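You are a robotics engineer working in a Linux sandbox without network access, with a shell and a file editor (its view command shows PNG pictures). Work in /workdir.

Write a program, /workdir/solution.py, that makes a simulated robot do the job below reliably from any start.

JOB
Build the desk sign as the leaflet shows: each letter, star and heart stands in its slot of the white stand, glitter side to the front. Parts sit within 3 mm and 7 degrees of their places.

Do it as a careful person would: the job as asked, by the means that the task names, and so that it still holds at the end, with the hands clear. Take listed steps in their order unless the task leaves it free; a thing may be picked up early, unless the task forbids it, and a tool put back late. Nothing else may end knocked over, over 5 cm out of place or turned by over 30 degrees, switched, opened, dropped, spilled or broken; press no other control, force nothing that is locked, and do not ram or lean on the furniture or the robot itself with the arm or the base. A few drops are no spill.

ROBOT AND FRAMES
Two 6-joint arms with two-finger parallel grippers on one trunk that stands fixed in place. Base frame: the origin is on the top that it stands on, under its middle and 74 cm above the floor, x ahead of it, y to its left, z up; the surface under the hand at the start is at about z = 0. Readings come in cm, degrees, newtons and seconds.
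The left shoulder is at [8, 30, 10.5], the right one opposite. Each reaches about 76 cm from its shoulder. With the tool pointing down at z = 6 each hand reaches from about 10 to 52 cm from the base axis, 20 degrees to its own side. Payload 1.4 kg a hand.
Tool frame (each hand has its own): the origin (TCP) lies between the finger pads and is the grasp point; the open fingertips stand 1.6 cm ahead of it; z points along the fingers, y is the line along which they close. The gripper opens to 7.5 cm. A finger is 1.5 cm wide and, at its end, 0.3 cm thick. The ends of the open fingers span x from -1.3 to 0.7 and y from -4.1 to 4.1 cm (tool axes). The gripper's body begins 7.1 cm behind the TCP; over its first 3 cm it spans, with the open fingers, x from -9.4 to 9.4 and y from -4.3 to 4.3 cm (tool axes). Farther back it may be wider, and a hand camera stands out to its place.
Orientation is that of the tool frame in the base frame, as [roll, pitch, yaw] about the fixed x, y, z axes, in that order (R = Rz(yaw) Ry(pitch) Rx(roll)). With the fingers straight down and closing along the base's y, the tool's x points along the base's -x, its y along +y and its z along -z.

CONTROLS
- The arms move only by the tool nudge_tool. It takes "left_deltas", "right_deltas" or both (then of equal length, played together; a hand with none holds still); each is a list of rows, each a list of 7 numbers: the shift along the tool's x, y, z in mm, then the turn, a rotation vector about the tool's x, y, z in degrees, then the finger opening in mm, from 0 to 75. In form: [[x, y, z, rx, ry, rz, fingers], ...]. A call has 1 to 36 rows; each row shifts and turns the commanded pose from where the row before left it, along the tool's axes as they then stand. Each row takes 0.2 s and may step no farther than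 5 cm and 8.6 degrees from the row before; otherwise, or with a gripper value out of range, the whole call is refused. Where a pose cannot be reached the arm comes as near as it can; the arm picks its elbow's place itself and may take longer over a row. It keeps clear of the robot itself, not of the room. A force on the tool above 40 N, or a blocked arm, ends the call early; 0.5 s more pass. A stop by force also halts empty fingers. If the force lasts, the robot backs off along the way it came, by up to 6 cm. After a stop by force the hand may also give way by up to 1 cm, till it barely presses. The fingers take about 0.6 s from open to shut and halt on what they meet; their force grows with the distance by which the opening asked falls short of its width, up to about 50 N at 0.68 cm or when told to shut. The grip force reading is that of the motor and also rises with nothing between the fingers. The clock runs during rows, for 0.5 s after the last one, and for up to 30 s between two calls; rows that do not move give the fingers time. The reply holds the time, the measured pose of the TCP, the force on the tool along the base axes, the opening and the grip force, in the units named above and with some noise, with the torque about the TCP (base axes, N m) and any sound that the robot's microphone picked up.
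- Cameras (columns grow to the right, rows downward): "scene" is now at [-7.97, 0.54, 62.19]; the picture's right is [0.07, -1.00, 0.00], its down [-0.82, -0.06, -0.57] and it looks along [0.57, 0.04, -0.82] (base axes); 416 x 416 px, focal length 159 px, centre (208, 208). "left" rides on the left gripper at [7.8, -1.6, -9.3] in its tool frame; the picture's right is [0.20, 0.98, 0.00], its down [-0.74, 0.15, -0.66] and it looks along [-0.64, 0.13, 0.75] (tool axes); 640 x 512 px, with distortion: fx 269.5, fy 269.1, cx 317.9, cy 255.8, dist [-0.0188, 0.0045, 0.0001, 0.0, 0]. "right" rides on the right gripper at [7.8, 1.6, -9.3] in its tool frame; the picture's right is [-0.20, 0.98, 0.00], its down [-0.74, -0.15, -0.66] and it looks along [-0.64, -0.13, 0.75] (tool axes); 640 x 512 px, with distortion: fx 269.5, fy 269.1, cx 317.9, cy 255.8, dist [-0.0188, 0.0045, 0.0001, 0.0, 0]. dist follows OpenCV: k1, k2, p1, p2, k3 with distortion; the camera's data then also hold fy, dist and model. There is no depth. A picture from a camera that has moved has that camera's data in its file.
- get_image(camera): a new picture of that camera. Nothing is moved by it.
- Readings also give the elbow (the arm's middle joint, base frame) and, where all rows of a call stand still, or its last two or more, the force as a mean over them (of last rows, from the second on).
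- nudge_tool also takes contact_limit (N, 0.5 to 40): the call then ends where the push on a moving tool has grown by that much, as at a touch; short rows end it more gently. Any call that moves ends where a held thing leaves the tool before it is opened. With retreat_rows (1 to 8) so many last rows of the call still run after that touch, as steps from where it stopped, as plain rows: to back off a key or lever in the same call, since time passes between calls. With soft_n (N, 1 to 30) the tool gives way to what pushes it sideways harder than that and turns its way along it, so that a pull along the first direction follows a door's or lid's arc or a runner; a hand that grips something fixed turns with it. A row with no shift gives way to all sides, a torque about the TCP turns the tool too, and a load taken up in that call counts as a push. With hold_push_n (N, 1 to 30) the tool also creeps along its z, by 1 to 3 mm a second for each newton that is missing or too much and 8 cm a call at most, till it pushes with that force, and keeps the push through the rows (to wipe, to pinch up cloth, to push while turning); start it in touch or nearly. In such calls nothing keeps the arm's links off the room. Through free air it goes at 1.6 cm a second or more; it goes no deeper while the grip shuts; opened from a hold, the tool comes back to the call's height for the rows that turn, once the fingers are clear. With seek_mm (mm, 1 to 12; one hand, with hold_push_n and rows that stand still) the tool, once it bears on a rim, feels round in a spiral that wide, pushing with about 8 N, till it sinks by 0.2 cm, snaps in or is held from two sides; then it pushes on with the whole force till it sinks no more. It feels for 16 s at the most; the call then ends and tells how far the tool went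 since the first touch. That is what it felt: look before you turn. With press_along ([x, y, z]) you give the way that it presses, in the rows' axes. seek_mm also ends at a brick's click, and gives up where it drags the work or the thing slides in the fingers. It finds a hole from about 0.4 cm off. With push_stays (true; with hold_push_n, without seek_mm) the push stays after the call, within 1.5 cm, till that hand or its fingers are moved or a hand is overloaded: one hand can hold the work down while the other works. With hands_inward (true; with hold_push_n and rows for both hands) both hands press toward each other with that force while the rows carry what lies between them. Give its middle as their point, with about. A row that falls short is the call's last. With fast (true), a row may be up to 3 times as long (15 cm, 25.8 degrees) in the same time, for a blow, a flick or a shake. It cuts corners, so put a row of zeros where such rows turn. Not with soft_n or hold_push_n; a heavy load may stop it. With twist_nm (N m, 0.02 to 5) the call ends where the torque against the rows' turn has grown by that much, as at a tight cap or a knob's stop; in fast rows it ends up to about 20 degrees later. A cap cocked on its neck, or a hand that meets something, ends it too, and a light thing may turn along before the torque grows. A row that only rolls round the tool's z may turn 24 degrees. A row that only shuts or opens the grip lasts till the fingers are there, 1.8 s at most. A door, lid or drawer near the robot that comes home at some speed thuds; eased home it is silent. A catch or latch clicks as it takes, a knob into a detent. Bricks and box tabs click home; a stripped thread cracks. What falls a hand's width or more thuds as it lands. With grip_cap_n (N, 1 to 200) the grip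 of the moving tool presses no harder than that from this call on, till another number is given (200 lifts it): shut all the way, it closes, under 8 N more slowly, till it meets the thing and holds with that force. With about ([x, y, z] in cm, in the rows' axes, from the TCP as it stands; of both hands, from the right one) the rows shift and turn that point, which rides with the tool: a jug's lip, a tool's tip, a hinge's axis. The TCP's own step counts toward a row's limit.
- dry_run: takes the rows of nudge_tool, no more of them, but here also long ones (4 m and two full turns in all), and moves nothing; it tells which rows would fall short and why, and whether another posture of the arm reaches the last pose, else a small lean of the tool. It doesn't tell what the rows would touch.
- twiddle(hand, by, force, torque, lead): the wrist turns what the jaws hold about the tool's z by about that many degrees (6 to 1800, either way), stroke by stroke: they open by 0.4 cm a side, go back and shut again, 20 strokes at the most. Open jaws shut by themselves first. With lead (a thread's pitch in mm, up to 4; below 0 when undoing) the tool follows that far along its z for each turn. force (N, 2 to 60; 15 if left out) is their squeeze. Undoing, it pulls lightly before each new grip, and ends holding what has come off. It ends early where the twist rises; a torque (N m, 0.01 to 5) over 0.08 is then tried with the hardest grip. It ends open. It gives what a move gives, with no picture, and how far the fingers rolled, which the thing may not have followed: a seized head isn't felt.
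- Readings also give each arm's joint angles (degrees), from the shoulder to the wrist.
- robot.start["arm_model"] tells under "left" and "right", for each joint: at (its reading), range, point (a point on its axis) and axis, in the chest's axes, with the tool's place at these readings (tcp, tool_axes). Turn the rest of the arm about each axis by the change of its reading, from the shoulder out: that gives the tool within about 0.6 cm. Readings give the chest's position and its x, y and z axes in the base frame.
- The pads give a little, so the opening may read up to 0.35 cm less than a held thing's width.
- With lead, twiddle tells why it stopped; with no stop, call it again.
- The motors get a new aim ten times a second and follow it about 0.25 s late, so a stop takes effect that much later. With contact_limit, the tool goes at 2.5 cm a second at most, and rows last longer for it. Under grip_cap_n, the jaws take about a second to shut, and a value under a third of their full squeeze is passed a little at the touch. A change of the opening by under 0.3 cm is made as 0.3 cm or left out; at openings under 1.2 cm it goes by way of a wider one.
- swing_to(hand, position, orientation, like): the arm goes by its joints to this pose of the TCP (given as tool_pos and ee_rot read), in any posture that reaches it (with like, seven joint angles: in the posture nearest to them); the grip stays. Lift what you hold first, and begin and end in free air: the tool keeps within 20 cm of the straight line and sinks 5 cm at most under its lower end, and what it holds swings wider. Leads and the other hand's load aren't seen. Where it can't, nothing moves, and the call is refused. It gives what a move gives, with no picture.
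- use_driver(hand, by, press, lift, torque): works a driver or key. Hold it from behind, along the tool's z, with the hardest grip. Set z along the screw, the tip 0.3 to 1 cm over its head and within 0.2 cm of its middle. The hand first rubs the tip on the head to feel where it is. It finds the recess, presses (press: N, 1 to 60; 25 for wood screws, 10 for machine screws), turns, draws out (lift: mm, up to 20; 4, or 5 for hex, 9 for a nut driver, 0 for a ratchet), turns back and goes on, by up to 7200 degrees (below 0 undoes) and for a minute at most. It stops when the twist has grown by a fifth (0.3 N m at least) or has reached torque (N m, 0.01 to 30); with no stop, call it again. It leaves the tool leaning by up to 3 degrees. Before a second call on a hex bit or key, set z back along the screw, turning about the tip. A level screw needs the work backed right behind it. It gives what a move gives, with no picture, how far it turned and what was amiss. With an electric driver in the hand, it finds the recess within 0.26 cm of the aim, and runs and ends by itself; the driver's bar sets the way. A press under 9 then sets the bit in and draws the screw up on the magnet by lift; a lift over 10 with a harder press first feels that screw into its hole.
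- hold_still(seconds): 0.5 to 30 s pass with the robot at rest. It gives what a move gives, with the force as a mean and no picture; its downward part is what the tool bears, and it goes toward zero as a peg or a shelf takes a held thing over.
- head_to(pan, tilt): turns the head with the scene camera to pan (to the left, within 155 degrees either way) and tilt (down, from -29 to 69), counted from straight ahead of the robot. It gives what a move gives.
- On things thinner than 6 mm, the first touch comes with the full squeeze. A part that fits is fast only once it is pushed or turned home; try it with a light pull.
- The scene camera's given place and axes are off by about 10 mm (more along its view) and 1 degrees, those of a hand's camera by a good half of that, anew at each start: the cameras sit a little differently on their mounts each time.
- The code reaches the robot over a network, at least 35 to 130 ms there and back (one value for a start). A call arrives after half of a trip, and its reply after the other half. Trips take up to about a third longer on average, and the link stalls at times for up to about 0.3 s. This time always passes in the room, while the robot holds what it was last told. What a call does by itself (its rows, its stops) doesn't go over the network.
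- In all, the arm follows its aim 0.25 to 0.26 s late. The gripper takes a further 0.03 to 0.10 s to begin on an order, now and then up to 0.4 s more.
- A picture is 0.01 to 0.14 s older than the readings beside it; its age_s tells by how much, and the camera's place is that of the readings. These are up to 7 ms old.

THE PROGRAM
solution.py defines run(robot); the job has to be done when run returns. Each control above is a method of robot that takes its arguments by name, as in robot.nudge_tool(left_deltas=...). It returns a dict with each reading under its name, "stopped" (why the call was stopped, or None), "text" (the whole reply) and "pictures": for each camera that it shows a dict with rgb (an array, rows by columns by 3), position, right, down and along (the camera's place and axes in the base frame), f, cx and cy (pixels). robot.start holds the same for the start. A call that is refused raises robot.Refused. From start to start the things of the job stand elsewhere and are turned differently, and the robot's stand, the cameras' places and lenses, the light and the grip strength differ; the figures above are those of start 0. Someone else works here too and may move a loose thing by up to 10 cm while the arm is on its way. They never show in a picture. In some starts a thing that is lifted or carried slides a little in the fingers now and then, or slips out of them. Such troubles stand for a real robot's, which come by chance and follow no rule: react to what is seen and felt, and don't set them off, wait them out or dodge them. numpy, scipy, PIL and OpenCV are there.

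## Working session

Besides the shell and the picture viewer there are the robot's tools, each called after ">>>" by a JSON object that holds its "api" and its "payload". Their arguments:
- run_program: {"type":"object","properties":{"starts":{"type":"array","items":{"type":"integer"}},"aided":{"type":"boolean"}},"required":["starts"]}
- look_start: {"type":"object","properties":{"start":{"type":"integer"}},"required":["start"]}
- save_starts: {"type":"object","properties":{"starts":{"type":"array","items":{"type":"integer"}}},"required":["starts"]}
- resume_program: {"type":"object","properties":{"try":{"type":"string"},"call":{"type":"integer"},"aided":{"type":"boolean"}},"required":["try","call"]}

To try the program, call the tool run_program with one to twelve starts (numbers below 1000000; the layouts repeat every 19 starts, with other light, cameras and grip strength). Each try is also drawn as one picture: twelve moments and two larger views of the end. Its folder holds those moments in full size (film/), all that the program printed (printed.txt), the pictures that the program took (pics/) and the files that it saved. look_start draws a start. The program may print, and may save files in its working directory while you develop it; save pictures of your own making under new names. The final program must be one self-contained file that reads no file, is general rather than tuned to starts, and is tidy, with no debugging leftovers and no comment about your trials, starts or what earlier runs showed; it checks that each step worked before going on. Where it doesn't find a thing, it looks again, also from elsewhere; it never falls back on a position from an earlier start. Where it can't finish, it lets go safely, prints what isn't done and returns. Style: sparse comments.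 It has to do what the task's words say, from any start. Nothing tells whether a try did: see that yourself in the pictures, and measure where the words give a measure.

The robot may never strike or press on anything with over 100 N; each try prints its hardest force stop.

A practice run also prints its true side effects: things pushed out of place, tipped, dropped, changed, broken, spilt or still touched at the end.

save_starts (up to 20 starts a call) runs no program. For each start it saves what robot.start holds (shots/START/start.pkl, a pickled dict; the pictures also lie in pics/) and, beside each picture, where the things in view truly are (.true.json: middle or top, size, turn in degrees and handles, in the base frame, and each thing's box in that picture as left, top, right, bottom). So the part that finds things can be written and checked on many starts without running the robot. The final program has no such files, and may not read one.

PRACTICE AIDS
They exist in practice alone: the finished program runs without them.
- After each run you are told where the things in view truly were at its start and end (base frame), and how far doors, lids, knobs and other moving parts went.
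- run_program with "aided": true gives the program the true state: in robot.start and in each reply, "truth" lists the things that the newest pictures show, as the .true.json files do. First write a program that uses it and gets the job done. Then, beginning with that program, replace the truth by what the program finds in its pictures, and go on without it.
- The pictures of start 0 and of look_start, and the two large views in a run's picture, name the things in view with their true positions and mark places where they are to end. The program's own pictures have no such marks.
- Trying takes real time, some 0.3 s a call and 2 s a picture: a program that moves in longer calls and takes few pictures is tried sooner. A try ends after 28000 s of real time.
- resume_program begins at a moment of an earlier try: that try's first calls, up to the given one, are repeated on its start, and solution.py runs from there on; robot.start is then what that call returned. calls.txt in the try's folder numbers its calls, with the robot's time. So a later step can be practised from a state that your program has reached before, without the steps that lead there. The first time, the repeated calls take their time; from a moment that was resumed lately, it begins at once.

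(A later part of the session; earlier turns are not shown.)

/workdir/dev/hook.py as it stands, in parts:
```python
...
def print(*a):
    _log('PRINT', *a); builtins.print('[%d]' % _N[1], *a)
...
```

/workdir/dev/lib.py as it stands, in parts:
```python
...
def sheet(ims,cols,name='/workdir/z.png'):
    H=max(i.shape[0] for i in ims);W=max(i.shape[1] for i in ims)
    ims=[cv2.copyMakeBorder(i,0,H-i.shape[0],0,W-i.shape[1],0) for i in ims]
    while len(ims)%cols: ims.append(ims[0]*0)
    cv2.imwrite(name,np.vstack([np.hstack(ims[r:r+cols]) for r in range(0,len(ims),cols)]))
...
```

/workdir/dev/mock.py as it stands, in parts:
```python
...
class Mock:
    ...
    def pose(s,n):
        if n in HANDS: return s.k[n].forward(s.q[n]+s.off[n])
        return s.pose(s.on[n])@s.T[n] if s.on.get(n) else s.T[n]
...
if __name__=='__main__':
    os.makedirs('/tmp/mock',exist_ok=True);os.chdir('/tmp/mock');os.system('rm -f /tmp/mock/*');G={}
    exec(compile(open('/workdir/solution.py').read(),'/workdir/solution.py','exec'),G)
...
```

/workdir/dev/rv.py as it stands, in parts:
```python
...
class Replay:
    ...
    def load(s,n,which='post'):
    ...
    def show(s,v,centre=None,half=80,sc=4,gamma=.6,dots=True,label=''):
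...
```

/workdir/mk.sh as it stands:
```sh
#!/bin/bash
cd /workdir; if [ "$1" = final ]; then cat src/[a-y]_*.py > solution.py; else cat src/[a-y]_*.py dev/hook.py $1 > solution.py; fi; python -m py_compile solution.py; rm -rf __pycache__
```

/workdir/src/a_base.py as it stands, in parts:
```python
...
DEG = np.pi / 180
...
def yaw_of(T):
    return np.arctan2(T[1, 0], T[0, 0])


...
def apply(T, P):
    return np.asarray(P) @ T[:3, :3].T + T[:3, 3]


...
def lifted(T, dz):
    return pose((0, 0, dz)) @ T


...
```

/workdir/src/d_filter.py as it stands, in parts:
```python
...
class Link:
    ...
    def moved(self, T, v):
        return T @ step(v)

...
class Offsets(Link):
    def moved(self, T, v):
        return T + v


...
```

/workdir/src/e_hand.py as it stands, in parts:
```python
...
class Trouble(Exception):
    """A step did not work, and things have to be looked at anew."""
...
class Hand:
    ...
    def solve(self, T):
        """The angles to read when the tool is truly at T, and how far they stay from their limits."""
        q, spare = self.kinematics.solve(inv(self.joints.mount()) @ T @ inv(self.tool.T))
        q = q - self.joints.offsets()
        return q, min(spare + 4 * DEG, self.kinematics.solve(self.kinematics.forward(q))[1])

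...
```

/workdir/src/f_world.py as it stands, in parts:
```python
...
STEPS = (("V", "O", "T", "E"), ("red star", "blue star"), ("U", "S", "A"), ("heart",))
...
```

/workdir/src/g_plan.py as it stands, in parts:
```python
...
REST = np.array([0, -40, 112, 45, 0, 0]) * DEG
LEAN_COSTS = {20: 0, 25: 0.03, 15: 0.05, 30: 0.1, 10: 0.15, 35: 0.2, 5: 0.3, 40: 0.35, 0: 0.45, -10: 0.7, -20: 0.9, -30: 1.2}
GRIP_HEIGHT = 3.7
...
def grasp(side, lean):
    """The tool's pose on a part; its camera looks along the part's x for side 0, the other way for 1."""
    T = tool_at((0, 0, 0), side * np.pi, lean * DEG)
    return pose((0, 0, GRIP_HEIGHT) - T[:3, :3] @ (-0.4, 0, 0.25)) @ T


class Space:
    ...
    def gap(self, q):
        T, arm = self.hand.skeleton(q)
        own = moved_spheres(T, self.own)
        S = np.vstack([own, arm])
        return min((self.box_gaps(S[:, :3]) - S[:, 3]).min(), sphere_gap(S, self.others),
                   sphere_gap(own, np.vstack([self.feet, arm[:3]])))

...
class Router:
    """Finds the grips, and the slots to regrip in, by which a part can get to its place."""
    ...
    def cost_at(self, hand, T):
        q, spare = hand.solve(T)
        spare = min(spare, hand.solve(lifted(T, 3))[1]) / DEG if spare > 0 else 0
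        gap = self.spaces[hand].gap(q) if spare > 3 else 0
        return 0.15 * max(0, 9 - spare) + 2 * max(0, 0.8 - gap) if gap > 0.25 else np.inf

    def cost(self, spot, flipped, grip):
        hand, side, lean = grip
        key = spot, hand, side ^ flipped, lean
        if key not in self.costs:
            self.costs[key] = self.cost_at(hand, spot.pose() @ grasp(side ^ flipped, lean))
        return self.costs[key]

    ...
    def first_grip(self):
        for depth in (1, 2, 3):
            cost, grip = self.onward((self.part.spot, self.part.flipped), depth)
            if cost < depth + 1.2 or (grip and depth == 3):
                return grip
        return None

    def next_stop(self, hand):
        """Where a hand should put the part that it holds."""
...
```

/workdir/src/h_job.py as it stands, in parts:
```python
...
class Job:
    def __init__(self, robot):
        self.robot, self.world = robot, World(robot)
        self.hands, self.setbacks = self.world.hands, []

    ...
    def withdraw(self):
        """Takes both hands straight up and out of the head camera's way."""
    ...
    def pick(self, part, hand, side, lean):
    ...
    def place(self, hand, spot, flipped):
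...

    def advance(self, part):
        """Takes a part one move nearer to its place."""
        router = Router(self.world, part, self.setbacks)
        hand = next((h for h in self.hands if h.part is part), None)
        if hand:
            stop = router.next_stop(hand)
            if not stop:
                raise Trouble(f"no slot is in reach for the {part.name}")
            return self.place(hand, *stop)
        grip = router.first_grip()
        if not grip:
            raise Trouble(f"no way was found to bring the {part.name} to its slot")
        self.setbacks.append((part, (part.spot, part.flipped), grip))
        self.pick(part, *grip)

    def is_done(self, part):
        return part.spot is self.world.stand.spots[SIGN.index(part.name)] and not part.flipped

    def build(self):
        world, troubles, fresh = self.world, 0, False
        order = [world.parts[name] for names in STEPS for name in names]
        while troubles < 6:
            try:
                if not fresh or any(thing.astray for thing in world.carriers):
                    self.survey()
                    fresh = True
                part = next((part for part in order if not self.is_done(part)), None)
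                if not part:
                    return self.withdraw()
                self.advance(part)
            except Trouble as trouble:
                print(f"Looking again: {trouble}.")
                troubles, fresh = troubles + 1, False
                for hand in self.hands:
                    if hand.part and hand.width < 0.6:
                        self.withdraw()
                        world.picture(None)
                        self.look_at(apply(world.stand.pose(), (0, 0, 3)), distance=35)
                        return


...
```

```bash
cd /workdir && python - <<'EOF'
p='src/g_plan.py';s=open(p).read()
s=s.replace('''        spare = min(spare, hand.solve(lifted(T, 3))[1]) / DEG if spare > 0 else 0
''','''        spare = min(spare, hand.solve(lifted(T, 3.2))[1], hand.solve(lifted(T, 5.4))[1] + 2 * DEG) / DEG if spare > 0 else 0
''')
open(p,'w').write(s)
EOF
./mk.sh; cd dev; sed -i "s#/tmp/mock#/tmp/mock'+sys.argv[1]+'#g" mock.py; grep -n "tmp/mock" mock.py; export OMP_NUM_THREADS=1 OPENBLAS_NUM_THREADS=1; time (seq 0 18 | xargs -P 2 -I{} sh -c 'python mock.py {} 2>&1 | grep -v seated | sed "s/^/{}: /"')
```

```text
66:    os.makedirs('/tmp/mock'+sys.argv[1]+'',exist_ok=True);os.chdir('/tmp/mock'+sys.argv[1]+'');os.system('rm -f /tmp/mock'+sys.argv[1]+'/*');G={}
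0: [245] real 38 cpu 38 {'survey': 1, 'pick': 10, 'land': 10}
0: MOCK result all done 159
1: [365] real 52 cpu 52 {'survey': 1, 'pick': 15, 'land': 15}
1: MOCK result all done 239
2: [293] real 46 cpu 46 {'survey': 2, 'pick': 12, 'land': 12}
2: MOCK result all done 189
3: [244] real 39 cpu 39 {'survey': 1, 'pick': 10, 'land': 10}
3: MOCK result all done 158
4: [299] real 44 cpu 44 {'survey': 1, 'pick': 12, 'land': 12}
4: MOCK result all done 197
5: [292] real 46 cpu 46 {'survey': 1, 'pick': 12, 'land': 12}
5: MOCK result all done 190
6: [274] real 40 cpu 40 {'survey': 1, 'pick': 11, 'land': 11}
6: MOCK result all done 180
7: [272] real 39 cpu 39 {'survey': 1, 'pick': 11, 'land': 11}
7: MOCK result all done 178
9: [18] Looking again: no way was found to bring the V to its slot.
9: [20] Looking again: no way was found to bring the V to its slot.
9: [21] Looking again: no way was found to bring the V to its slot.
9: [22] Looking again: no way was found to bring the V to its slot.
9: [23] Looking again: no way was found to bring the V to its slot.
9: [24] Looking again: no way was found to bring the V to its slot.
9: [24] real 11 cpu 11 {'survey': 6}
9: MOCK result ['red star', 'V', 'O', 'T', 'E', 'blue star', 'U', 'S', 'A', 'heart'] 13
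8: [245] real 37 cpu 37 {'survey': 1, 'pick': 10, 'land': 10}
8: MOCK result all done 159
10: [252] real 36 cpu 36 {'survey': 1, 'pick': 10, 'land': 10}
10: MOCK result all done 166
11: [295] real 42 cpu 42 {'survey': 1, 'pick': 12, 'land': 12}
11: MOCK result all done 193
12: [317] real 48 cpu 48 {'survey': 1, 'pick': 13, 'land': 13}
12: MOCK result all done 205
13: [325] real 49 cpu 48 {'survey': 1, 'pick': 13, 'land': 13}
13: MOCK result all done 214
14: [298] real 44 cpu 44 {'survey': 1, 'pick': 12, 'land': 12}
14: MOCK result all done 196
15: [247] real 36 cpu 36 {'survey': 1, 'pick': 10, 'land': 10}
15: MOCK result all done 161
16: [304] real 43 cpu 42 {'survey': 1, 'pick': 12, 'land': 12}
16: MOCK result all done 202
17: [256] real 35 cpu 35 {'survey': 1, 'pick': 10, 'land': 10}
17: MOCK result all done 170
18: [247] real 35 cpu 36 {'survey': 1, 'pick': 10, 'land': 10}
18: MOCK result all done 161
real	6m36.876s
user	12m20.751s
sys	0m20.840s
```

```bash
cd /workdir/dev && cat > d1.py <<'EOF'
from rv import *
r=Replay('/tmp/mock9');v=r.load(7);w=r.w;p=w.parts['V']
print([ (t.name,t.pose()[:2,3],round(yaw_of(t.pose())/DEG)) for t in w.carriers], w.spots.index(p.spot), p.pose()[:3,3])
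R=Router(w,p,[])
for h in w.hands:
  for side in (0,1):
    for lean in sorted(LEAN_COSTS):
        g=(h,side,lean);T=p.pose()@grasp(side,lean);q,sp=h.solve(T)
        print(h.name,side,lean,q/DEG,'%.0f %.0f'%(sp/DEG,h.solve(lifted(T,5.4))[1]/DEG),'gap %.1f'%R.spaces[h].gap(q),'|',''.join('.' if R.cost(s,0,g)==np.inf else 'x' for s in R.free),''.join('.' if R.cost(s,1,g)==np.inf else 'x' for s in R.free))
EOF
python d1.py
```

```text
[('stand', array([33.64, 18.78]), 150), ('holder', array([ 33.3, -10.5]), -90), ('holder', array([33.48, 48.27]), -90)] 11 [ 37.8  -10.52   1.3 ]
left 0 -30 [-58.5   77.33  13.35 115.   -14.26  27.31] -85 -97 gap -0.9 | ........... ...........
left 0 -20 [-57.28  74.6   13.35 108.56  -9.73  30.47] -65 -79 gap -0.7 | ........... ...........
left 0 -10 [-55.82  72.17  13.35 102.29  -4.65  33.12] -45 -59 gap -0.8 | ........... ........xx.
left 0 0 [-54.11  70.1   13.35  96.08   0.98  35.22] -26 -39 gap -0.4 | ........... ..xxxxxxxx.
left 0 5 [-53.17  69.23  13.35  92.96   3.99  36.05] -19 -29 gap -0.1 | ........... .xxxxxxxxx.
left 0 10 [-52.17  68.48  13.35  89.8    7.12  36.73] -12 -22 gap 0.4 | ........... xxxxxxxxxx.
left 0 15 [-51.12  61.7   25.96  80.12  10.37  37.23] -4 -15 gap 0.8 | ........... xxxxx.xxxx.
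left 0 20 [-50.03  52.09  44.68  67.22  13.72  37.54] 5 -10 gap 0.7 | ........... xxxxx.xxxx.
left 0 25 [-48.89  46.25  56.05  57.93  17.17  37.65] 11 2 gap 0.7 | ..........x xxxxx.xxxx.
left 0 30 [-47.73  41.71  65.13  49.62  20.71  37.52] 16 9 gap 0.6 | ..........x xxxxx.xxxx.
left 0 35 [-46.54  38.    72.97  41.7   24.3   37.12] 20 14 gap 0.6 | ..........x xxxxx......
left 0 40 [-45.34  34.92  79.99  33.88  27.93  36.42] 23 18 gap 0.6 | ..........x xxxxx......
left 1 -30 [ -41.49   32.66   89.02   36.88   23.22 -136.33] -18 -18 gap 0.5 | ........... ...........
left 1 -20 [ -43.79   36.89   77.17   51.28   15.5  -136.29] -18 -18 gap 0.5 | ........... ...........
left 1 -10 [ -46.18   43.53   62.34   66.32    8.09 -137.31] -19 -19 gap 0.9 | ........xx. ...........
left 1 0 [ -48.55   54.4    40.58   84.43    1.16 -139.21] -21 -21 gap 1.0 | ..xxxxxxxx. ...........
left 1 5 [ -49.69   68.11   13.35  101.76   -2.09 -140.46] -22 -28 gap 0.9 | .xxxxxxxxx. ...........
left 1 10 [ -50.8    68.67   13.35  105.14   -5.18 -141.87] -27 -37 gap 0.2 | xxxxxxxxxx. ...........
left 1 15 [ -51.86   69.39   13.35  108.53   -8.09 -143.46] -36 -47 gap -0.4 | xxxxx.xxxx. ...........
left 1 20 [ -52.87   70.24   13.35  111.94  -10.83 -145.2 ] -45 -58 gap -0.8 | xxxxx.xxxx. ...........
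left 1 25 [ -53.83   71.21   13.35  115.39  -13.38 -147.09] -54 -68 gap -0.8 | xxxxx.xxxx. ..........x
left 1 30 [ -54.73   72.3    13.35  118.9   -15.74 -149.12] -64 -79 gap -0.7 | xxxxx.xxxx. ..........x
left 1 35 [ -55.57   73.49   13.35  122.46  -17.9  -151.28] -75 -89 gap -0.8 | xxxxx...... ..........x
left 1 40 [ -56.36   74.78   13.35  126.08  -19.87 -153.58] -86 -99 gap -0.8 | xxxxx...... ..........x
right 0 -30 [ 12.51  14.87 113.92  45.71 -27.89 105.82] 12 12 gap 0.5 | ..........x ...........
right 0 -20 [ 16.49  14.9  109.19  51.83 -17.84 108.86] 9 9 gap 0.5 | ..........x ...........
right 0 -10 [ 20.77  16.4  103.73  58.29  -8.08 112.4 ] 6 6 gap 1.0 | ..........x ...........
right 0 0 [ 25.11  19.32  97.56  65.28   1.21 116.44] 2 2 gap 1.0 | ........... ..........x
right 0 5 [ 27.24  21.29  94.19  69.03   5.61 118.66] -1 -1 gap 0.9 | ........... ..........x
right 0 10 [ 29.31  23.6   90.65  72.99   9.84 121.03] -3 -3 gap 0.9 | ........... ..........x
right 0 15 [ 31.31  26.22  86.9   77.18  13.85 123.55] -6 -6 gap 0.8 | ........... ..........x
right 0 20 [ 33.22  29.15  82.95  81.62  17.65 126.24] -8 -8 gap 0.7 | ........... ..........x
right 0 25 [ 35.03  32.38  78.79  86.32  21.21 129.1 ] -11 -11 gap 0.7 | ........... ..........x
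right 0 30 [ 36.73  35.9   74.39  91.32  24.52 132.13] -14 -16 gap 0.6 | ........... ..........x
right 0 35 [ 38.32  39.72  69.73  96.63  27.57 135.35] -17 -21 gap 0.6 | ........... ..........x
right 0 40 [ 39.78  43.83  64.77 102.27  30.35 138.75] -21 -27 gap 0.6 | ........... ..........x
right 1 -30 [ 43.79  50.54  58.69  95.06  22.07 -40.75] -7 -20 gap 0.5 | ........... ..........x
right 1 -20 [ 41.55  42.33  68.12  85.53  15.88 -45.33] 2 -10 gap 0.5 | ........... ..........x
right 1 -10 [ 38.83  35.01  76.58  77.     8.94 -49.41] 11 -1 gap 0.9 | ........... ..........x
right 1 0 [ 35.62  28.55  84.33  69.26   1.27 -53.05] 19 7 gap 1.0 | ..........x ...........
right 1 5 [ 33.85  25.67  87.98  65.64  -2.83 -54.72] 22 10 gap 1.0 | ..........x ...........
right 1 10 [ 31.98  23.02  91.48  62.16  -7.11 -56.3 ] 26 14 gap 0.9 | ..........x ...........
right 1 15 [ 30.01  20.63  94.85  58.81 -11.55 -57.78] 29 17 gap 0.8 | ..........x ...........
right 1 20 [ 27.96  18.5   98.09  55.56 -16.15 -59.19] 32 21 gap 0.7 | ..........x ...........
right 1 25 [ 25.85  16.66 101.21  52.4  -20.9  -60.5 ] 34 24 gap 0.7 | ..........x ...........
right 1 30 [ 23.69  15.11 104.19  49.29 -25.76 -61.72] 35 27 gap 0.6 | ..........x ...........
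right 1 35 [ 21.52  13.87 107.05  46.22 -30.74 -62.84] 37 30 gap 0.6 | ..........x ...........
right 1 40 [ 19.35  12.96 109.79  43.14 -35.81 -63.84] 38 33 gap 0.6 | ..........x ...........
```

```bash
cd /workdir && python - <<'EOF'
p='src/g_plan.py';s=open(p).read()
s=s.replace("0: 0.45, -10: 0.7, -20: 0.9, -30: 1.2}","0: 0.45, -5: 0.6, -10: 0.7,\n              -20: 0.9, -30: 1.2}")
open(p,'w').write(s)
p='src/h_job.py';s=open(p).read()
a=s.index('    def advance(');b=s.index('    def is_done(')
s=s[:a]+'''    def advance(self, parts):
        """Takes a part one move nearer to its place: the one in a hand, else the first that can be moved."""
        for hand in self.hands:
            if hand.part:
                stop = Router(self.world, hand.part, self.setbacks).next_stop(hand)
                if not stop:
                    raise Trouble(f"no slot is in reach for the {hand.part.name}")
                return self.place(hand, *stop)
        for part in sorted(parts, key=lambda part: part is not self.current):
            grip = Router(self.world, part, self.setbacks).first_grip()
            if grip:
                self.setbacks.append((part, (part.spot, part.flipped), grip))
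                self.current = part
                return self.pick(part, *grip)
        raise Trouble(f"no way was found to bring the {parts[0].name} to its slot")

'''+s[b:]
s=s.replace("self.hands, self.setbacks = self.world.hands, []","self.hands, self.setbacks, self.current = self.world.hands, [], None")
s=s.replace('''        order = [world.parts[name] for names in STEPS for name in names]
''','')
s=s.replace('''                part = next((part for part in order if not self.is_done(part)), None)
                if not part:
                    return self.withdraw()
                self.advance(part)
''','''                left = [[world.parts[name] for name in names if not self.is_done(world.parts[name])] for names in STEPS]
                if not any(left):
                    return self.withdraw()
                self.advance(next(parts for parts in left if parts))
''')
open(p,'w').write(s)
EOF
./mk.sh; cd dev;  export OMP_NUM_THREADS=1 OPENBLAS_NUM_THREADS=1; python mock.py 9; grep "PICK\|PLACE\|SURV" /tmp/mock9/log.txt; grep -B3 -A12 "SURVEY" /tmp/mock2/log.txt | tail -18 | cut -c1-160
```

```text
   MOCK V seated [ 0.55  0.17 -1.95]
   MOCK V seated [-1.01 -0.04 -0.63]
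   MOCK O seated [ 0.07 -0.21 -2.28]
   MOCK O seated [-1.24  0.13 -1.03]
   MOCK T seated [-0.07 -0.86 -2.5 ]
   MOCK T seated [-1.36 -0.82 -1.49]
   MOCK E seated [-0.01 -0.04 -1.56]
   MOCK red star seated [ 0.8  -0.47 -2.19]
   MOCK red star seated [-1.06  1.7  -1.13]
   MOCK red star seated [ 1.38  0.18 -2.25]
   MOCK blue star seated [-0.56  0.08 -2.67]
   MOCK U seated [-0.61  0.39 -1.74]
   MOCK S seated [-0.59  0.39 -2.66]
   MOCK A seated [ 0.65  0.59 -2.71]
   MOCK heart seated [ 0.96 -0.6  -2.96]
   MOCK heart seated [ 0.57  0.06 -2.25]
[382] real 53 cpu 56 {'survey': 1, 'pick': 16, 'land': 16}
MOCK result all done 248
[0] SURVEY [False, False, False]
[18] PICK V right 0 -5 from 11 t=9
[29] PLACE V 11 1
[39] PICK V left 1 30 from 11 t=12
[51] PLACE V 1 0
[61] PICK O right 0 -10 from 14 t=15
[73] PLACE O 14 1
[86] PICK O left 1 25 from 14 t=17
[98] PLACE O 2 0
[111] PICK T left 0 -10 from 19 t=20
[122] PLACE T 19 0
[132] PICK T left 1 15 from 19 t=23
[143] PLACE T 3 0
[155] PICK E left 1 15 from 15 t=26
[166] PLACE E 4 0
[176] PICK red star left 0 15 from 13 t=29
[187] PLACE red star 19 1
[198] PICK red star left 0 -10 from 19 t=32
[209] PLACE red star 19 0
[220] PICK red star left 1 15 from 19 t=35
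[231] PLACE red star 0 0
[242] PICK blue star left 1 10 from 16 t=38
[253] PLACE blue star 5 0
[265] PICK U left 1 10 from 17 t=40
[276] PLACE U 6 0
[286] PICK S left 1 15 from 10 t=43
[297] PLACE S 7 0
[309] PICK A left 1 15 from 18 t=45
[320] PLACE A 8 0
[330] PICK heart right 0 5 from 12 t=48
[342] PLACE heart 13 1
[355] PICK heart left 1 15 from 13 t=50
[367] PLACE heart 9 0
[5]   find holder True [ 28.16 -19.99] -90
--
[25]   v008 right sta:32/1.00 hol:27/0.98 boa:17/1.00 !hol:14/0.37 
[27]   v009 right sta:24/0.94 hol:29/1.00 boa:17/1.00 V:4/1.00 | grip d [-0.08 -0.09 -0.   -0.04] sd [0.45 0.28 0.45] 
[29]   v010 right sta:37/0.99 hol:41/1.00 boa:26/1.00 V:15/1.00 | grip d [0.03 0.06 0.04 0.02] sd [0.53 0.32 0.54] 
[29] SURVEY [np.False_, np.False_, np.True_]
[32]   v011 scene sta:243/1.00 hol:108/0.99 hol:63/0.92 boa:59/1.00 V:6/1.00 | grip d [-0.02 -0.01 -0.01  0.  ] sd [0.53 0.32 0.54] 
[32]   v011 scene sta:243/1.00 hol:106/0.99 hol:62/0.92 boa:59/1.00 V:9/0.89 | grip d [-0.01 -0.01 -0.    0.  ] sd [0.53 0.32 0.54] 
[32]   find holder True [28.41 38.6 ] -90
[34]   v012 left sta:62/1.00 hol:101/1.00 boa:24/1.00 | grip d [-0.01 -0.   -0.    0.  ] sd [0.53 0.32 0.54] 
[34]   find holder True [28.4  38.69] -90
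[34] PLACE V 1 0
[37]   v013 right sta:76/1.00 hol:53/0.96 boa:23/1.00 V:26/0.97 | grip d [ 0.22  0.01  0.02 -0.02] sd [0.42 0.3  0.43] 
[39]   v014 right sta:84/0.99 hol:39/1.00 boa:23/1.00 V:21/0.96 | grip d [ 0.06 -0.01  0.04  0.06] sd [0.39 0.29 0.39] 
[40]     foot [ 0.11 -0.15 16.17 -0.11  0.05  0.1 ] cmd-read [0.86 0.09 1.  ] F [0, 0, 0] w 1.1
[40]   settled
[41]     foot [-0.02  0.52  4.38 -0.11  0.14  0.1 ] cmd-read [0.14 0.01 0.6 ] F [0, 0, 0] w 1.1
[42]     foot [-0.57  0.89 -1.49  0.06  0.24  0.09] cmd-read [-0.17 -0.49  0.14] F [0, 0, 0] w 1.1
```

```bash
cd /workdir && df -h . /tmp | cat; du -sh runs; rm -rf /tmp/mock?*
```

```text
Filesystem      Size  Used Avail Use% Mounted on
/dev/vda        252G  5.1G   77G   7% /
/dev/vda        252G  5.1G   77G   7% /
1005M	runs
```

>>> {"api": "run_program", "payload": {"starts": [100,101,102,103,104,105,106,107,108,109], "aided": true}}

```text
start 100: the program ran to its end; ended at 801 s after 395 calls; force stops 0; side effects: none; picture: runs/015_start100/film.png
truly, at the start (base frame, cm): sign stand middle [32.0, 9.2, 3.9], turned -90.0 degrees; standing star middle [29.0, -16.7, 4.1], turned -90.0 degrees; standing v letter middle [38.0, -20.3, 4.0], turned -90.0 degrees; standing o letter middle [29.0, -23.9, 4.2], turned -90.0 degrees; standing t letter middle [29.0, 35.1, 4.0], turned 90.0 degrees; standing e letter middle [38.0, 45.5, 4.0], turned -90.0 degrees; standing star middle [38.0, 38.7, 4.1], turned -90.0 degrees; standing u letter middle [38.0, 31.9, 4.1], turned 90.0 degrees; standing s letter middle [38.0, -13.5, 4.1], turned 90.0 degrees; standing a letter middle [29.0, 42.3, 4.1], turned -90.0 degrees; standing heart middle [38.0, -27.1, 3.9], turned -90.0 degrees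; letter holder middle [33.5, 38.7, 1.7], turned -90.0 degrees; letter holder middle [33.5, -20.3, 1.7], turned -90.0 degrees; work board middle [39.0, 9.2, 0.4], turned -90.0 degrees; sign leaflet middle [68.0, 7.6, 13.3], turned -89.0 degrees
truly, at the end (base frame, cm): sign stand middle [32.0, 9.2, 3.9], turned -90.0 degrees; standing star middle [34.5, 22.2, 8.6], turned -90.0 degrees; standing v letter middle [34.4, 17.0, 8.5], turned -90.0 degrees; standing o letter middle [34.5, 11.8, 8.7], turned -90.0 degrees; standing t letter middle [34.4, 6.6, 8.5], turned -90.0 degrees; standing e letter middle [34.4, 1.4, 8.5], turned -90.0 degrees; standing star middle [34.5, -3.8, 8.6], turned -90.0 degrees; standing u letter middle [29.3, 17.0, 4.6], turned -90.0 degrees; standing s letter middle [29.3, 11.8, 4.6], turned -90.0 degrees; standing a letter middle [29.4, 6.6, 4.6], turned -90.0 degrees; standing heart middle [29.3, 1.4, 4.4], turned -90.0 degrees; letter holder middle [34.1, -19.8, 1.7], turned -84.0 degrees; letter holder middle [33.4, 38.7, 1.7], turned -90.0 degrees; work board middle [39.1, 9.2, 0.4], turned -90.0 degrees
[256] Looking again: the holder isn't where it was.
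[395] real 1222 cpu 53 {'survey': 2, 'pick': 11, 'land': 19, 'inspect': 8}

start 101: the program ran to its end; ended at 201 s after 94 calls; force stops 0; side effects: none; picture: runs/015_start101/film.png
truly, at the start (base frame, cm): sign stand middle [30.2, 8.8, 3.9], turned 44.0 degrees; standing star middle [24.0, -16.7, 4.1], turned -90.0 degrees; standing v letter middle [33.0, -20.3, 4.0], turned -90.0 degrees; standing o letter middle [24.0, -23.9, 4.2], turned -90.0 degrees; standing t letter middle [24.0, 35.1, 4.0], turned 90.0 degrees; standing e letter middle [33.0, 45.5, 4.0], turned -90.0 degrees; standing star middle [33.0, 38.7, 4.1], turned -90.0 degrees; standing u letter middle [33.0, 31.9, 4.1], turned 90.0 degrees; standing s letter middle [33.0, -13.5, 4.1], turned 90.0 degrees; standing heart middle [33.0, -27.1, 3.9], turned -90.0 degrees; letter holder middle [28.5, 38.7, 1.7], turned -90.0 degrees; letter holder middle [28.5, -20.3, 1.7], turned -90.0 degrees; work board middle [34.0, 9.2, 0.4], turned -90.0 degrees; sign leaflet middle [62.6, 11.1, 13.3], turned -91.0 degrees
truly, at the end (base frame, cm): sign stand middle [30.2, 8.8, 3.9], turned 44.0 degrees; standing star middle [24.0, -16.7, 4.1], turned -90.0 degrees; standing v letter middle [33.0, -20.3, 4.0], turned 90.0 degrees; standing o letter middle [24.0, -23.9, 4.2], turned -90.0 degrees; standing t letter middle [24.0, 35.1, 4.0], turned 90.0 degrees; standing e letter middle [33.0, 45.5, 4.0], turned -90.0 degrees; standing star middle [33.0, 38.7, 4.1], turned -90.0 degrees; standing u letter middle [33.0, 31.9, 4.1], turned 90.0 degrees; standing s letter middle [33.0, -13.5, 4.1], turned 90.0 degrees; standing a letter middle [24.0, 42.3, 4.1], turned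 -90.0 degrees; standing heart middle [33.0, -27.1, 3.9], turned -90.0 degrees; letter holder middle [28.5, -20.3, 1.7], turned -90.0 degrees; letter holder middle [28.5, 38.7, 1.7], turned -90.0 degrees; work board middle [34.0, 9.2, 0.4], turned -90.0 degrees; sign leaflet middle [62.6, 11.1, 13.3], turned -91.0 degrees
[25] Looking again: the V isn't where it was.
[35] Looking again: the V isn't where it was.
[45] Looking again: the V isn't where it was.
[55] Looking again: the V isn't where it was.
[65] Looking again: the V isn't where it was.
[94] Looking again: the V isn't where it was.
[94] real 193 cpu 20 {'survey': 6, 'pick': 7, 'land': 1}

start 102: the program ran to its end; ended at 95 s after 46 calls; force stops 0; side effects: none; picture: runs/015_start102/film.png
truly, at the start (base frame, cm): sign stand middle [28.6, 7.7, 3.9], turned 64.0 degrees; standing star middle [24.0, -16.7, 4.1], turned -90.0 degrees; standing v letter middle [33.0, -20.3, 4.0], turned -90.0 degrees; standing o letter middle [24.0, -23.9, 4.2], turned -90.0 degrees; standing t letter middle [24.0, 35.1, 4.0], turned 90.0 degrees; standing e letter middle [33.0, 45.5, 4.0], turned -90.0 degrees; standing star middle [33.0, 38.7, 4.1], turned -90.0 degrees; standing u letter middle [33.0, 31.9, 4.1], turned 90.0 degrees; standing s letter middle [33.0, -13.5, 4.1], turned 90.0 degrees; standing heart middle [33.0, -27.1, 3.9], turned -90.0 degrees; letter holder middle [28.5, 38.7, 1.7], turned -90.0 degrees; letter holder middle [28.5, -20.3, 1.7], turned -90.0 degrees; work board middle [34.0, 9.2, 0.4], turned -90.0 degrees; sign leaflet middle [62.5, 9.2, 13.3], turned -90.0 degrees
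truly, at the end (base frame, cm): sign stand middle [28.6, 7.7, 3.9], turned 64.0 degrees; standing star middle [24.0, -16.7, 4.1], turned -90.0 degrees; standing v letter middle [29.0, -17.5, 3.1], turned -129.0 degrees; standing o letter middle [24.0, -23.9, 4.2], turned -90.0 degrees; standing t letter middle [24.0, 35.1, 4.0], turned 90.0 degrees; standing e letter middle [33.0, 45.5, 4.0], turned -90.0 degrees; standing star middle [33.0, 38.7, 4.1], turned -90.0 degrees; standing u letter middle [33.0, 31.9, 4.1], turned 90.0 degrees; standing s letter middle [33.0, -13.5, 4.1], turned 90.0 degrees; standing heart middle [33.0, -27.1, 3.9], turned -90.0 degrees; work board middle [34.0, 9.2, 0.4], turned -90.0 degrees; letter holder middle [28.5, -20.3, 1.7], turned -90.0 degrees; letter holder middle [28.5, 38.7, 1.7], turned -90.0 degrees; sign leaflet middle [62.5, 9.2, 13.3], turned -90.0 degrees
[25] Looking again: the V isn't where it was.
[41] Looking again: the right hand was stopped: stopped in row 9 (right hand): the held thing left the tool; the commanded pose is now the measured one.
[46] real 97 cpu 12 {'survey': 2, 'pick': 2}

start 103: the program ran to its end; ended at 1284 s after 631 calls; force stops 0; side effects: none; picture: runs/015_start103/film.png
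truly, at the start (base frame, cm): sign stand middle [27.0, -0.8, 3.9], turned -90.0 degrees; standing star middle [24.0, -26.7, 4.1], turned -90.0 degrees; standing v letter middle [33.0, -30.3, 4.0], turned -90.0 degrees; standing o letter middle [24.0, -33.9, 4.2], turned -90.0 degrees; standing t letter middle [24.0, 25.1, 4.0], turned 90.0 degrees; standing e letter middle [33.0, 35.5, 4.0], turned -90.0 degrees; standing star middle [33.0, 28.7, 4.1], turned -90.0 degrees; standing u letter middle [33.0, 21.9, 4.1], turned 90.0 degrees; standing s letter middle [33.0, -23.5, 4.1], turned 90.0 degrees; standing a letter middle [24.0, 32.3, 4.1], turned -90.0 degrees; standing heart middle [33.0, -37.1, 3.9], turned -90.0 degrees; letter holder middle [28.5, 28.7, 1.7], turned -90.0 degrees; letter holder middle [28.5, -30.3, 1.7], turned -90.0 degrees; work board middle [34.0, -0.8, 0.4], turned -90.0 degrees; sign leaflet middle [62.9, -2.1, 13.3], turned -90.0 degrees
truly, at the end (base frame, cm): sign stand middle [27.0, -0.8, 3.9], turned -90.0 degrees; standing star middle [29.4, 12.2, 8.6], turned -90.0 degrees; standing v letter middle [29.4, 7.0, 8.5], turned -90.0 degrees; standing o letter middle [29.4, 1.8, 8.7], turned -90.0 degrees; standing t letter middle [29.4, -3.4, 8.5], turned -90.0 degrees; standing e letter middle [29.4, -8.6, 8.5], turned -89.0 degrees; standing star middle [29.4, -13.8, 8.6], turned -90.0 degrees; standing u letter middle [24.3, 7.0, 4.6], turned -89.0 degrees; standing s letter middle [25.4, 2.0, 5.4], turned -83.0 degrees; standing a letter middle [24.3, -3.4, 4.6], turned -90.0 degrees; standing heart middle [24.3, -8.6, 4.4], turned -90.0 degrees; letter holder middle [28.5, 28.7, 1.7], turned -90.0 degrees; letter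 holder middle [28.5, -30.3, 1.7], turned -90.0 degrees; work board middle [34.0, -0.8, 0.4], turned -90.0 degrees
[135] Looking again: the O didn't go into its slot.
[308] Looking again: the red star didn't go into its slot.
[473] Looking again: the S didn't go into its slot.
[541] Looking again: no free path for the right hand.
[631] real 1651 cpu 74 {'survey': 6, 'pick': 10, 'land': 55, 'inspect': 13}

start 104: the program ran to its end; ended at 1038 s after 513 calls; force stops 0; side effects: none; picture: runs/015_start104/film.png
truly, at the start (base frame, cm): sign stand middle [33.8, 19.1, 3.9], turned 150.0 degrees; standing star middle [29.0, -6.7, 4.1], turned -90.0 degrees; standing v letter middle [38.0, -10.3, 4.0], turned -90.0 degrees; standing o letter middle [29.0, -13.9, 4.2], turned -90.0 degrees; standing t letter middle [29.0, 45.1, 4.0], turned 90.0 degrees; standing e letter middle [38.0, 55.5, 4.0], turned -90.0 degrees; standing star middle [38.0, 48.7, 4.1], turned -90.0 degrees; standing u letter middle [38.0, 41.9, 4.1], turned 90.0 degrees; standing s letter middle [38.0, -3.5, 4.1], turned 90.0 degrees; standing a letter middle [29.0, 52.3, 4.1], turned -90.0 degrees; standing heart middle [38.0, -17.1, 3.9], turned -90.0 degrees; letter holder middle [33.5, 48.7, 1.7], turned -90.0 degrees; letter holder middle [33.5, -10.3, 1.7], turned -90.0 degrees; work board middle [39.0, 19.2, 0.4], turned -90.0 degrees
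truly, at the end (base frame, cm): sign stand middle [33.9, 19.1, 3.9], turned 150.0 degrees; standing star middle [43.8, 10.4, 8.7], turned 150.0 degrees; standing v letter middle [39.3, 13.0, 8.5], turned 150.0 degrees; standing o letter middle [34.8, 15.6, 8.7], turned 150.0 degrees; standing t letter middle [30.3, 18.2, 8.5], turned 150.0 degrees; standing e letter middle [25.8, 20.8, 8.4], turned 150.0 degrees; standing star middle [21.2, 23.4, 8.5], turned 150.0 degrees; standing u letter middle [41.9, 17.5, 4.7], turned 150.0 degrees; standing s letter middle [37.4, 20.1, 4.7], turned 150.0 degrees; standing a letter middle [32.9, 22.7, 4.6], turned 150.0 degrees; standing heart middle [28.4, 25.3, 4.5], turned 150.0 degrees; work board middle [39.0, 19.2, 0.4], turned -90.0 degrees; letter holder middle [33.5, 48.8, 1.7], turned -89.0 degrees; letter holder middle [33.4, -10.3, 1.7], turned -90.0 degrees; sign leaflet middle [67.5, 19.2, 13.3], turned -90.0 degrees
[20] Looking again: no free path for the right hand.
[25] Looking again: the O isn't where it was.
[351] Looking again: the stand isn't where it was.
[513] real 1309 cpu 69 {'survey': 4, 'pick': 18, 'land': 27, 'inspect': 4}

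start 105: the program ran to its end; ended at 570 s after 289 calls; force stops 0; side effects: none; picture: runs/015_start105/film.png
truly, at the start (base frame, cm): sign stand middle [25.6, -0.2, 3.9], turned -81.0 degrees; standing star middle [24.0, -26.7, 4.1], turned -90.0 degrees; standing v letter middle [33.0, -30.3, 4.0], turned -90.0 degrees; standing o letter middle [24.0, -33.9, 4.2], turned -90.0 degrees; standing t letter middle [24.0, 25.1, 4.0], turned 90.0 degrees; standing e letter middle [33.0, 35.5, 4.0], turned -90.0 degrees; standing star middle [33.0, 28.7, 4.1], turned -90.0 degrees; standing u letter middle [33.0, 21.9, 4.1], turned 90.0 degrees; standing s letter middle [33.0, -23.5, 4.1], turned 90.0 degrees; standing a letter middle [24.0, 32.3, 4.1], turned -90.0 degrees; standing heart middle [33.0, -37.1, 3.9], turned -90.0 degrees; letter holder middle [28.5, 28.7, 1.7], turned -90.0 degrees; letter holder middle [28.5, -30.3, 1.7], turned -90.0 degrees; work board middle [34.0, -0.8, 0.4], turned -90.0 degrees; sign leaflet middle [62.7, -1.6, 13.3], turned -91.0 degrees
truly, at the end (base frame, cm): sign stand middle [25.6, -0.2, 3.9], turned -81.0 degrees; standing star middle [26.0, 13.0, 8.6], turned -81.0 degrees; standing v letter middle [26.8, 7.9, 8.5], turned -82.0 degrees; standing o letter middle [27.6, 2.7, 8.7], turned -81.0 degrees; standing t letter middle [28.4, -2.4, 8.5], turned -81.0 degrees; standing e letter middle [29.2, -7.5, 8.5], turned -81.0 degrees; standing star middle [29.9, -12.7, 8.6], turned -81.0 degrees; standing u letter middle [21.8, 7.1, 4.6], turned -81.0 degrees; standing s letter middle [22.5, 2.0, 4.6], turned -81.0 degrees; standing a letter middle [23.3, -3.2, 4.6], turned -81.0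 degrees; standing heart middle [24.1, -8.3, 4.4], turned -81.0 degrees; letter holder middle [28.5, 28.7, 1.7], turned -90.0 degrees; letter holder middle [28.6, -30.3, 1.7], turned -90.0 degrees; work board middle [34.0, -0.8, 0.4], turned -90.0 degrees
[289] real 694 cpu 36 {'survey': 1, 'pick': 10, 'land': 16}

start 106: the program ran to its end; ended at 690 s after 345 calls; force stops 0; side effects: none; picture: runs/015_start106/film.png
truly, at the start (base frame, cm): sign stand middle [35.6, 9.6, 3.9], turned 95.0 degrees; standing star middle [29.0, -16.7, 4.1], turned -90.0 degrees; standing v letter middle [38.0, -20.3, 4.0], turned -90.0 degrees; standing o letter middle [29.0, -23.9, 4.2], turned -90.0 degrees; standing t letter middle [29.0, 35.1, 4.0], turned 90.0 degrees; standing e letter middle [38.0, 45.5, 4.0], turned -90.0 degrees; standing star middle [38.0, 38.7, 4.1], turned -90.0 degrees; standing u letter middle [38.0, 31.9, 4.1], turned 90.0 degrees; standing s letter middle [38.0, -13.5, 4.1], turned 90.0 degrees; standing a letter middle [29.0, 42.3, 4.1], turned -90.0 degrees; standing heart middle [38.0, -27.1, 3.9], turned -90.0 degrees; letter holder middle [33.5, 38.7, 1.7], turned -90.0 degrees; letter holder middle [33.5, -20.3, 1.7], turned -90.0 degrees; work board middle [39.0, 9.2, 0.4], turned -90.0 degrees; sign leaflet middle [67.5, 9.3, 13.3], turned -90.0 degrees
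truly, at the end (base frame, cm): sign stand middle [35.6, 9.6, 3.9], turned 95.0 degrees; standing star middle [34.4, -3.6, 8.6], turned 96.0 degrees; standing v letter middle [33.9, 1.6, 8.5], turned 95.0 degrees; standing o letter middle [33.4, 6.8, 8.7], turned 95.0 degrees; standing t letter middle [33.0, 12.0, 8.5], turned 94.0 degrees; standing e letter middle [32.5, 17.2, 8.5], turned 95.0 degrees; standing star middle [32.0, 22.3, 8.6], turned 95.0 degrees; standing u letter middle [39.0, 2.1, 4.6], turned 95.0 degrees; standing s letter middle [38.6, 7.3, 4.6], turned 95.0 degrees; standing a letter middle [38.1, 12.4, 4.6], turned 96.0 degrees; standing heart middle [37.6, 17.6, 4.4], turned 95.0 degrees; letter holder middle [33.9, 38.7, 1.7], turned -89.0 degrees; letter holder middle [33.9, -20.3, 1.7], turned -91.0 degrees; work board middle [39.0, 9.2, 0.4], turned -90.0 degrees
[345] real 859 cpu 46 {'survey': 3, 'pick': 12, 'land': 17, 'inspect': 2}

start 107: the program ran to its end; ended at 931 s after 467 calls; force stops 0; side effects: sign a is still touched; sign a does not stay where it was left; picture: runs/015_start107/film.png
truly, at the start (base frame, cm): sign stand middle [32.0, 19.2, 3.9], turned -90.0 degrees; standing star middle [29.0, -6.7, 4.1], turned -90.0 degrees; standing v letter middle [38.0, -10.3, 4.0], turned -90.0 degrees; standing o letter middle [29.0, -13.9, 4.2], turned -90.0 degrees; standing t letter middle [29.0, 45.1, 4.0], turned 90.0 degrees; standing e letter middle [38.0, 55.5, 4.0], turned -90.0 degrees; standing star middle [38.0, 48.7, 4.1], turned -90.0 degrees; standing u letter middle [38.0, 41.9, 4.1], turned 90.0 degrees; standing s letter middle [38.0, -3.5, 4.1], turned 90.0 degrees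; standing a letter middle [29.0, 52.3, 4.1], turned -90.0 degrees; standing heart middle [38.0, -17.1, 3.9], turned -90.0 degrees; letter holder middle [33.5, 48.7, 1.7], turned -90.0 degrees; letter holder middle [33.5, -10.3, 1.7], turned -90.0 degrees; work board middle [39.0, 19.2, 0.4], turned -90.0 degrees
truly, at the end (base frame, cm): sign stand middle [32.0, 19.2, 3.9], turned -90.0 degrees; standing star middle [34.4, 32.2, 8.6], turned -90.0 degrees; standing v letter middle [34.4, 27.0, 8.5], turned -90.0 degrees; standing o letter middle [34.4, 21.8, 8.7], turned -90.0 degrees; standing t letter middle [34.4, 16.6, 8.5], turned -90.0 degrees; standing e letter middle [34.4, 11.4, 8.5], turned -90.0 degrees; standing star middle [34.4, 6.2, 8.6], turned -90.0 degrees; standing u letter middle [29.3, 27.0, 4.6], turned -90.0 degrees; standing s letter middle [29.3, 21.8, 4.6], turned -90.0 degrees; standing a letter middle [29.1, 16.2, 5.7], turned -90.0 degrees; standing heart middle [38.1, -17.0, 3.9], turned -90.0 degrees; work board middle [39.0, 19.2, 0.4], turned -90.0 degrees; letter holder middle [33.7, -10.3, 1.7], turned -90.0 degrees; letter holder middle [33.9, 48.7, 1.7], turned -89.0 degrees; sign leaflet middle [67.5, 19.2, 13.3], turned -90.0 degrees
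[311] Looking again: the S isn't where it was.
[318] Looking again: the S isn't where it was.
[325] Looking again: the S isn't where it was.
[332] Looking again: the S isn't where it was.
[342] Looking again: the S isn't where it was.
[467] Looking again: the A isn't in its slot.
[467] real 1225 cpu 65 {'survey': 6, 'pick': 17, 'land': 26, 'inspect': 6}

start 108: the program ran to its end; ended at 685 s after 340 calls; force stops 0; side effects: none; picture: runs/015_start108/film.png
truly, at the start (base frame, cm): sign stand middle [32.0, 19.2, 3.9], turned -90.0 degrees; standing star middle [29.0, -6.7, 4.1], turned -90.0 degrees; standing v letter middle [38.0, -10.3, 4.0], turned -90.0 degrees; standing o letter middle [29.0, -13.9, 4.2], turned -90.0 degrees; standing t letter middle [29.0, 45.1, 4.0], turned 90.0 degrees; standing e letter middle [38.0, 55.5, 4.0], turned -90.0 degrees; standing star middle [38.0, 48.7, 4.1], turned -90.0 degrees; standing u letter middle [38.0, 41.9, 4.1], turned 90.0 degrees; standing s letter middle [38.0, -3.5, 4.1], turned 90.0 degrees; standing a letter middle [29.0, 52.3, 4.1], turned -90.0 degrees; standing heart middle [38.0, -17.1, 3.9], turned -90.0 degrees; letter holder middle [33.5, 48.7, 1.7], turned -90.0 degrees; letter holder middle [33.5, -10.3, 1.7], turned -90.0 degrees; work board middle [39.0, 19.2, 0.4], turned -90.0 degrees
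truly, at the end (base frame, cm): sign stand middle [32.0, 19.2, 3.9], turned -90.0 degrees; standing star middle [34.4, 32.2, 8.6], turned -90.0 degrees; standing v letter middle [34.4, 27.0, 8.5], turned -90.0 degrees; standing o letter middle [34.4, 21.8, 8.7], turned -90.0 degrees; standing t letter middle [34.4, 16.6, 8.5], turned -90.0 degrees; standing e letter middle [34.4, 11.4, 8.5], turned -90.0 degrees; standing star middle [34.4, 6.2, 8.6], turned -90.0 degrees; standing u letter middle [29.3, 27.0, 4.6], turned -90.0 degrees; standing s letter middle [29.3, 21.8, 4.6], turned -91.0 degrees; standing a letter middle [29.3, 16.6, 4.6], turned -90.0 degrees; standing heart middle [29.3, 11.4, 4.4], turned -90.0 degrees; work board middle [39.0, 19.2, 0.4], turned -90.0 degrees; letter holder middle [33.2, 48.7, 1.7], turned -90.0 degrees; letter holder middle [33.6, -10.3, 1.7], turned -89.0 degrees; sign leaflet middle [67.9, 15.0, 13.3], turned -90.0 degrees
[340] real 838 cpu 48 {'survey': 1, 'pick': 13, 'land': 13, 'inspect': 2}

start 109: the program ran to its end; ended at 629 s after 326 calls; force stops 0; side effects: none; picture: runs/015_start109/film.png
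truly, at the start (base frame, cm): sign stand middle [27.0, 9.2, 3.9], turned -90.0 degrees; standing star middle [24.0, -16.7, 4.1], turned -90.0 degrees; standing v letter middle [33.0, -20.3, 4.0], turned -90.0 degrees; standing o letter middle [24.0, -23.9, 4.2], turned -90.0 degrees; standing t letter middle [24.0, 35.1, 4.0], turned 90.0 degrees; standing e letter middle [33.0, 45.5, 4.0], turned -90.0 degrees; standing star middle [33.0, 38.7, 4.1], turned -90.0 degrees; standing u letter middle [33.0, 31.9, 4.1], turned 90.0 degrees; standing s letter middle [33.0, -13.5, 4.1], turned 90.0 degrees; standing heart middle [33.0, -27.1, 3.9], turned -90.0 degrees; letter holder middle [28.5, 38.7, 1.7], turned -90.0 degrees; letter holder middle [28.5, -20.3, 1.7], turned -90.0 degrees; work board middle [34.0, 9.2, 0.4], turned -90.0 degrees; sign leaflet middle [62.5, 9.2, 13.3], turned -90.0 degrees
truly, at the end (base frame, cm): sign stand middle [27.0, 9.2, 3.9], turned -90.0 degrees; standing star middle [29.4, 22.2, 8.6], turned -90.0 degrees; standing v letter middle [29.4, 17.0, 8.5], turned -90.0 degrees; standing o letter middle [29.4, 11.8, 8.7], turned -90.0 degrees; standing t letter middle [29.4, 6.6, 8.5], turned -90.0 degrees; standing e letter middle [29.4, 1.4, 8.5], turned -90.0 degrees; standing star middle [29.4, -3.8, 8.6], turned -90.0 degrees; standing u letter middle [24.3, 17.0, 4.6], turned -90.0 degrees; standing s letter middle [24.3, 11.8, 4.6], turned -89.0 degrees; standing a letter middle [24.3, 6.6, 4.6], turned -90.0 degrees; standing heart middle [24.3, 1.4, 4.4], turned -90.0 degrees; letter holder middle [28.7, 38.7, 1.7], turned -89.0 degrees; letter holder middle [28.5, -20.3, 1.7], turned -90.0 degrees; work board middle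 [34.0, 9.2, 0.4], turned -90.0 degrees; sign leaflet middle [62.5, 9.2, 13.3], turned -90.0 degrees
[326] real 814 cpu 45 {'survey': 1, 'pick': 12, 'land': 17, 'inspect': 1}
```

```bash
cd /workdir; grep -v "^ \[" runs/015_start101/log.txt | sed -n '17,32p' | cut -c1-170; echo; grep -v "^ \[" runs/015_start102/log.txt | sed -n '22,60p' | cut -c1-260; cd dev; python rv.py ../runs/015_start101 V 7 8 9
```

```text
[5]   find holder True [28.44 40.12] -90
[7]   v001 left sta:218/0.99 hol:35/0.99 boa:18/0.84 
[7]   find stand True [29.76  9.46] 44
[10]   v002 right sta:97/0.95 hol:52/1.00 boa:25/0.90 
[10]   find holder True [ 28.39 -19.91] -90
[13]   v003 left sta:51/0.98 hol:49/1.00 boa:22/1.00 
[13]   find holder True [28.06 39.31] -90
[15]   v004 left sta:54/0.92 hol:45/1.00 boa:23/1.00 
[18]   v005 right sta:86/0.99 hol:44/1.00 boa:24/0.93 
[18] identified [('red star', 13, 0), ('V', 11, 0), ('O', 14, 0), ('T', 19, 1), ('E', 15, 0), ('blue star', 16, 0), ('U', 17, 1), ('S', 10, 1), ('A', 18, 0), ('heart', 12
[18] PICK V right 0 10 from 11 t=48
[20]   v006 right hol:56/0.97 boa:14/1.00 
[22]   v007 right hol:52/0.86 boa:13/0.93 
[23]   settled
[25]   v008 right hol:50/0.62 boa:7/1.00 !V:54/0.34 
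[25] PRINT Looking again: the V isn't where it was.

[13]   v003 left sta:50/0.99 hol:51/1.00 boa:25/1.00 
[13]   find holder True [27.59 39.32] -90
[15]   v004 left sta:49/1.00 hol:50/1.00 boa:24/0.96 
[18]   v005 right sta:58/1.00 hol:45/1.00 boa:24/0.98 
[18] identified [('red star', 13, 0), ('V', 11, 0), ('O', 14, 0), ('T', 19, 1), ('E', 15, 0), ('blue star', 16, 0), ('U', 17, 1), ('S', 10, 1), ('A', 18, 0), ('heart', 12, 0)] 
[18] PICK V right 0 10 from 11 t=47
[20]   v006 right hol:54/0.95 boa:16/1.00 
[22]   v007 right hol:59/0.77 boa:15/0.93 
[23]   settled
[25]   v008 right hol:61/0.77 boa:9/1.00 !V:64/0.40 
[25] PRINT Looking again: the V isn't where it was.
[25] SURVEY [np.False_, np.False_, np.False_]
[28]   v009 scene sta:238/0.99 hol:90/1.00 hol:62/0.94 boa:56/0.96 
[28] PICK V right 0 10 from 11 t=64
[30]   v010 right hol:68/0.91 boa:16/1.00 
[32]   v011 right hol:66/0.84 boa:15/0.93 
[33]   settled
[35]   v012 right hol:63/0.86 boa:9/0.89 
[37]   v013 right hol:62/0.78 boa:9/0.89 !V:13/0.38 | grip d [0.16 0.04 0.04 0.02] sd [0.42 0.26 0.55] 
[39]   v014 right hol:81/0.83 boa:10/1.00 V:8/0.25 | grip d [0.05 0.21 0.05 0.  ] sd [0.54 0.34 0.69]  true [ 0.55  2.61 -1.15] tilt 1/1
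[39] PLACE V 1 0
[40]     reply nudge_tool stopped in row 9 (right hand): the held thing left the tool; the commanded pose is now the measured one ['clock: 83.6', 'stopped in row 9 (right hand): the held thing left the tool; the commanded pose is now the measured one']
[41]     !! stopped in row 9 (right hand): the held thing left the tool; the commanded pose is now the measured one [-0.09  0.01 -0.01 -0.01 -0.   -0.09] []
[41] PRINT Looking again: the right hand was stopped: stopped in row 9 (right hand): the held thing left the tool; the commanded pose is now the measured one.
[46]   v016 left sta:221/0.98 hol:66/0.94 boa:25/1.00 V:6/0.00 | grip d [ 0.02 -0.   -0.03  0.01] sd [0.54 0.34 0.69]  true [-232.85  136.09 -126.18] tilt 90/54
[46] PRINT real 97 cpu 12 {'survey': 2, 'pick': 2}
```

```bash
cd /workdir/dev && cat > d1.py <<'EOF'
from rv import *
r=Replay('../runs/015_start101');ims=[]
for n in (7,8):
    v=r.load(n);ims.append(r.show(v,None,sc=1,label=str(n)))
    ims.append(r.show(v,apply(r.w.parts['V'].pose(),(0,0,2)),half=128,sc=2,label=str(n)))
sheet(ims,2)
EOF
python d1.py
```

```text
(no output)
```

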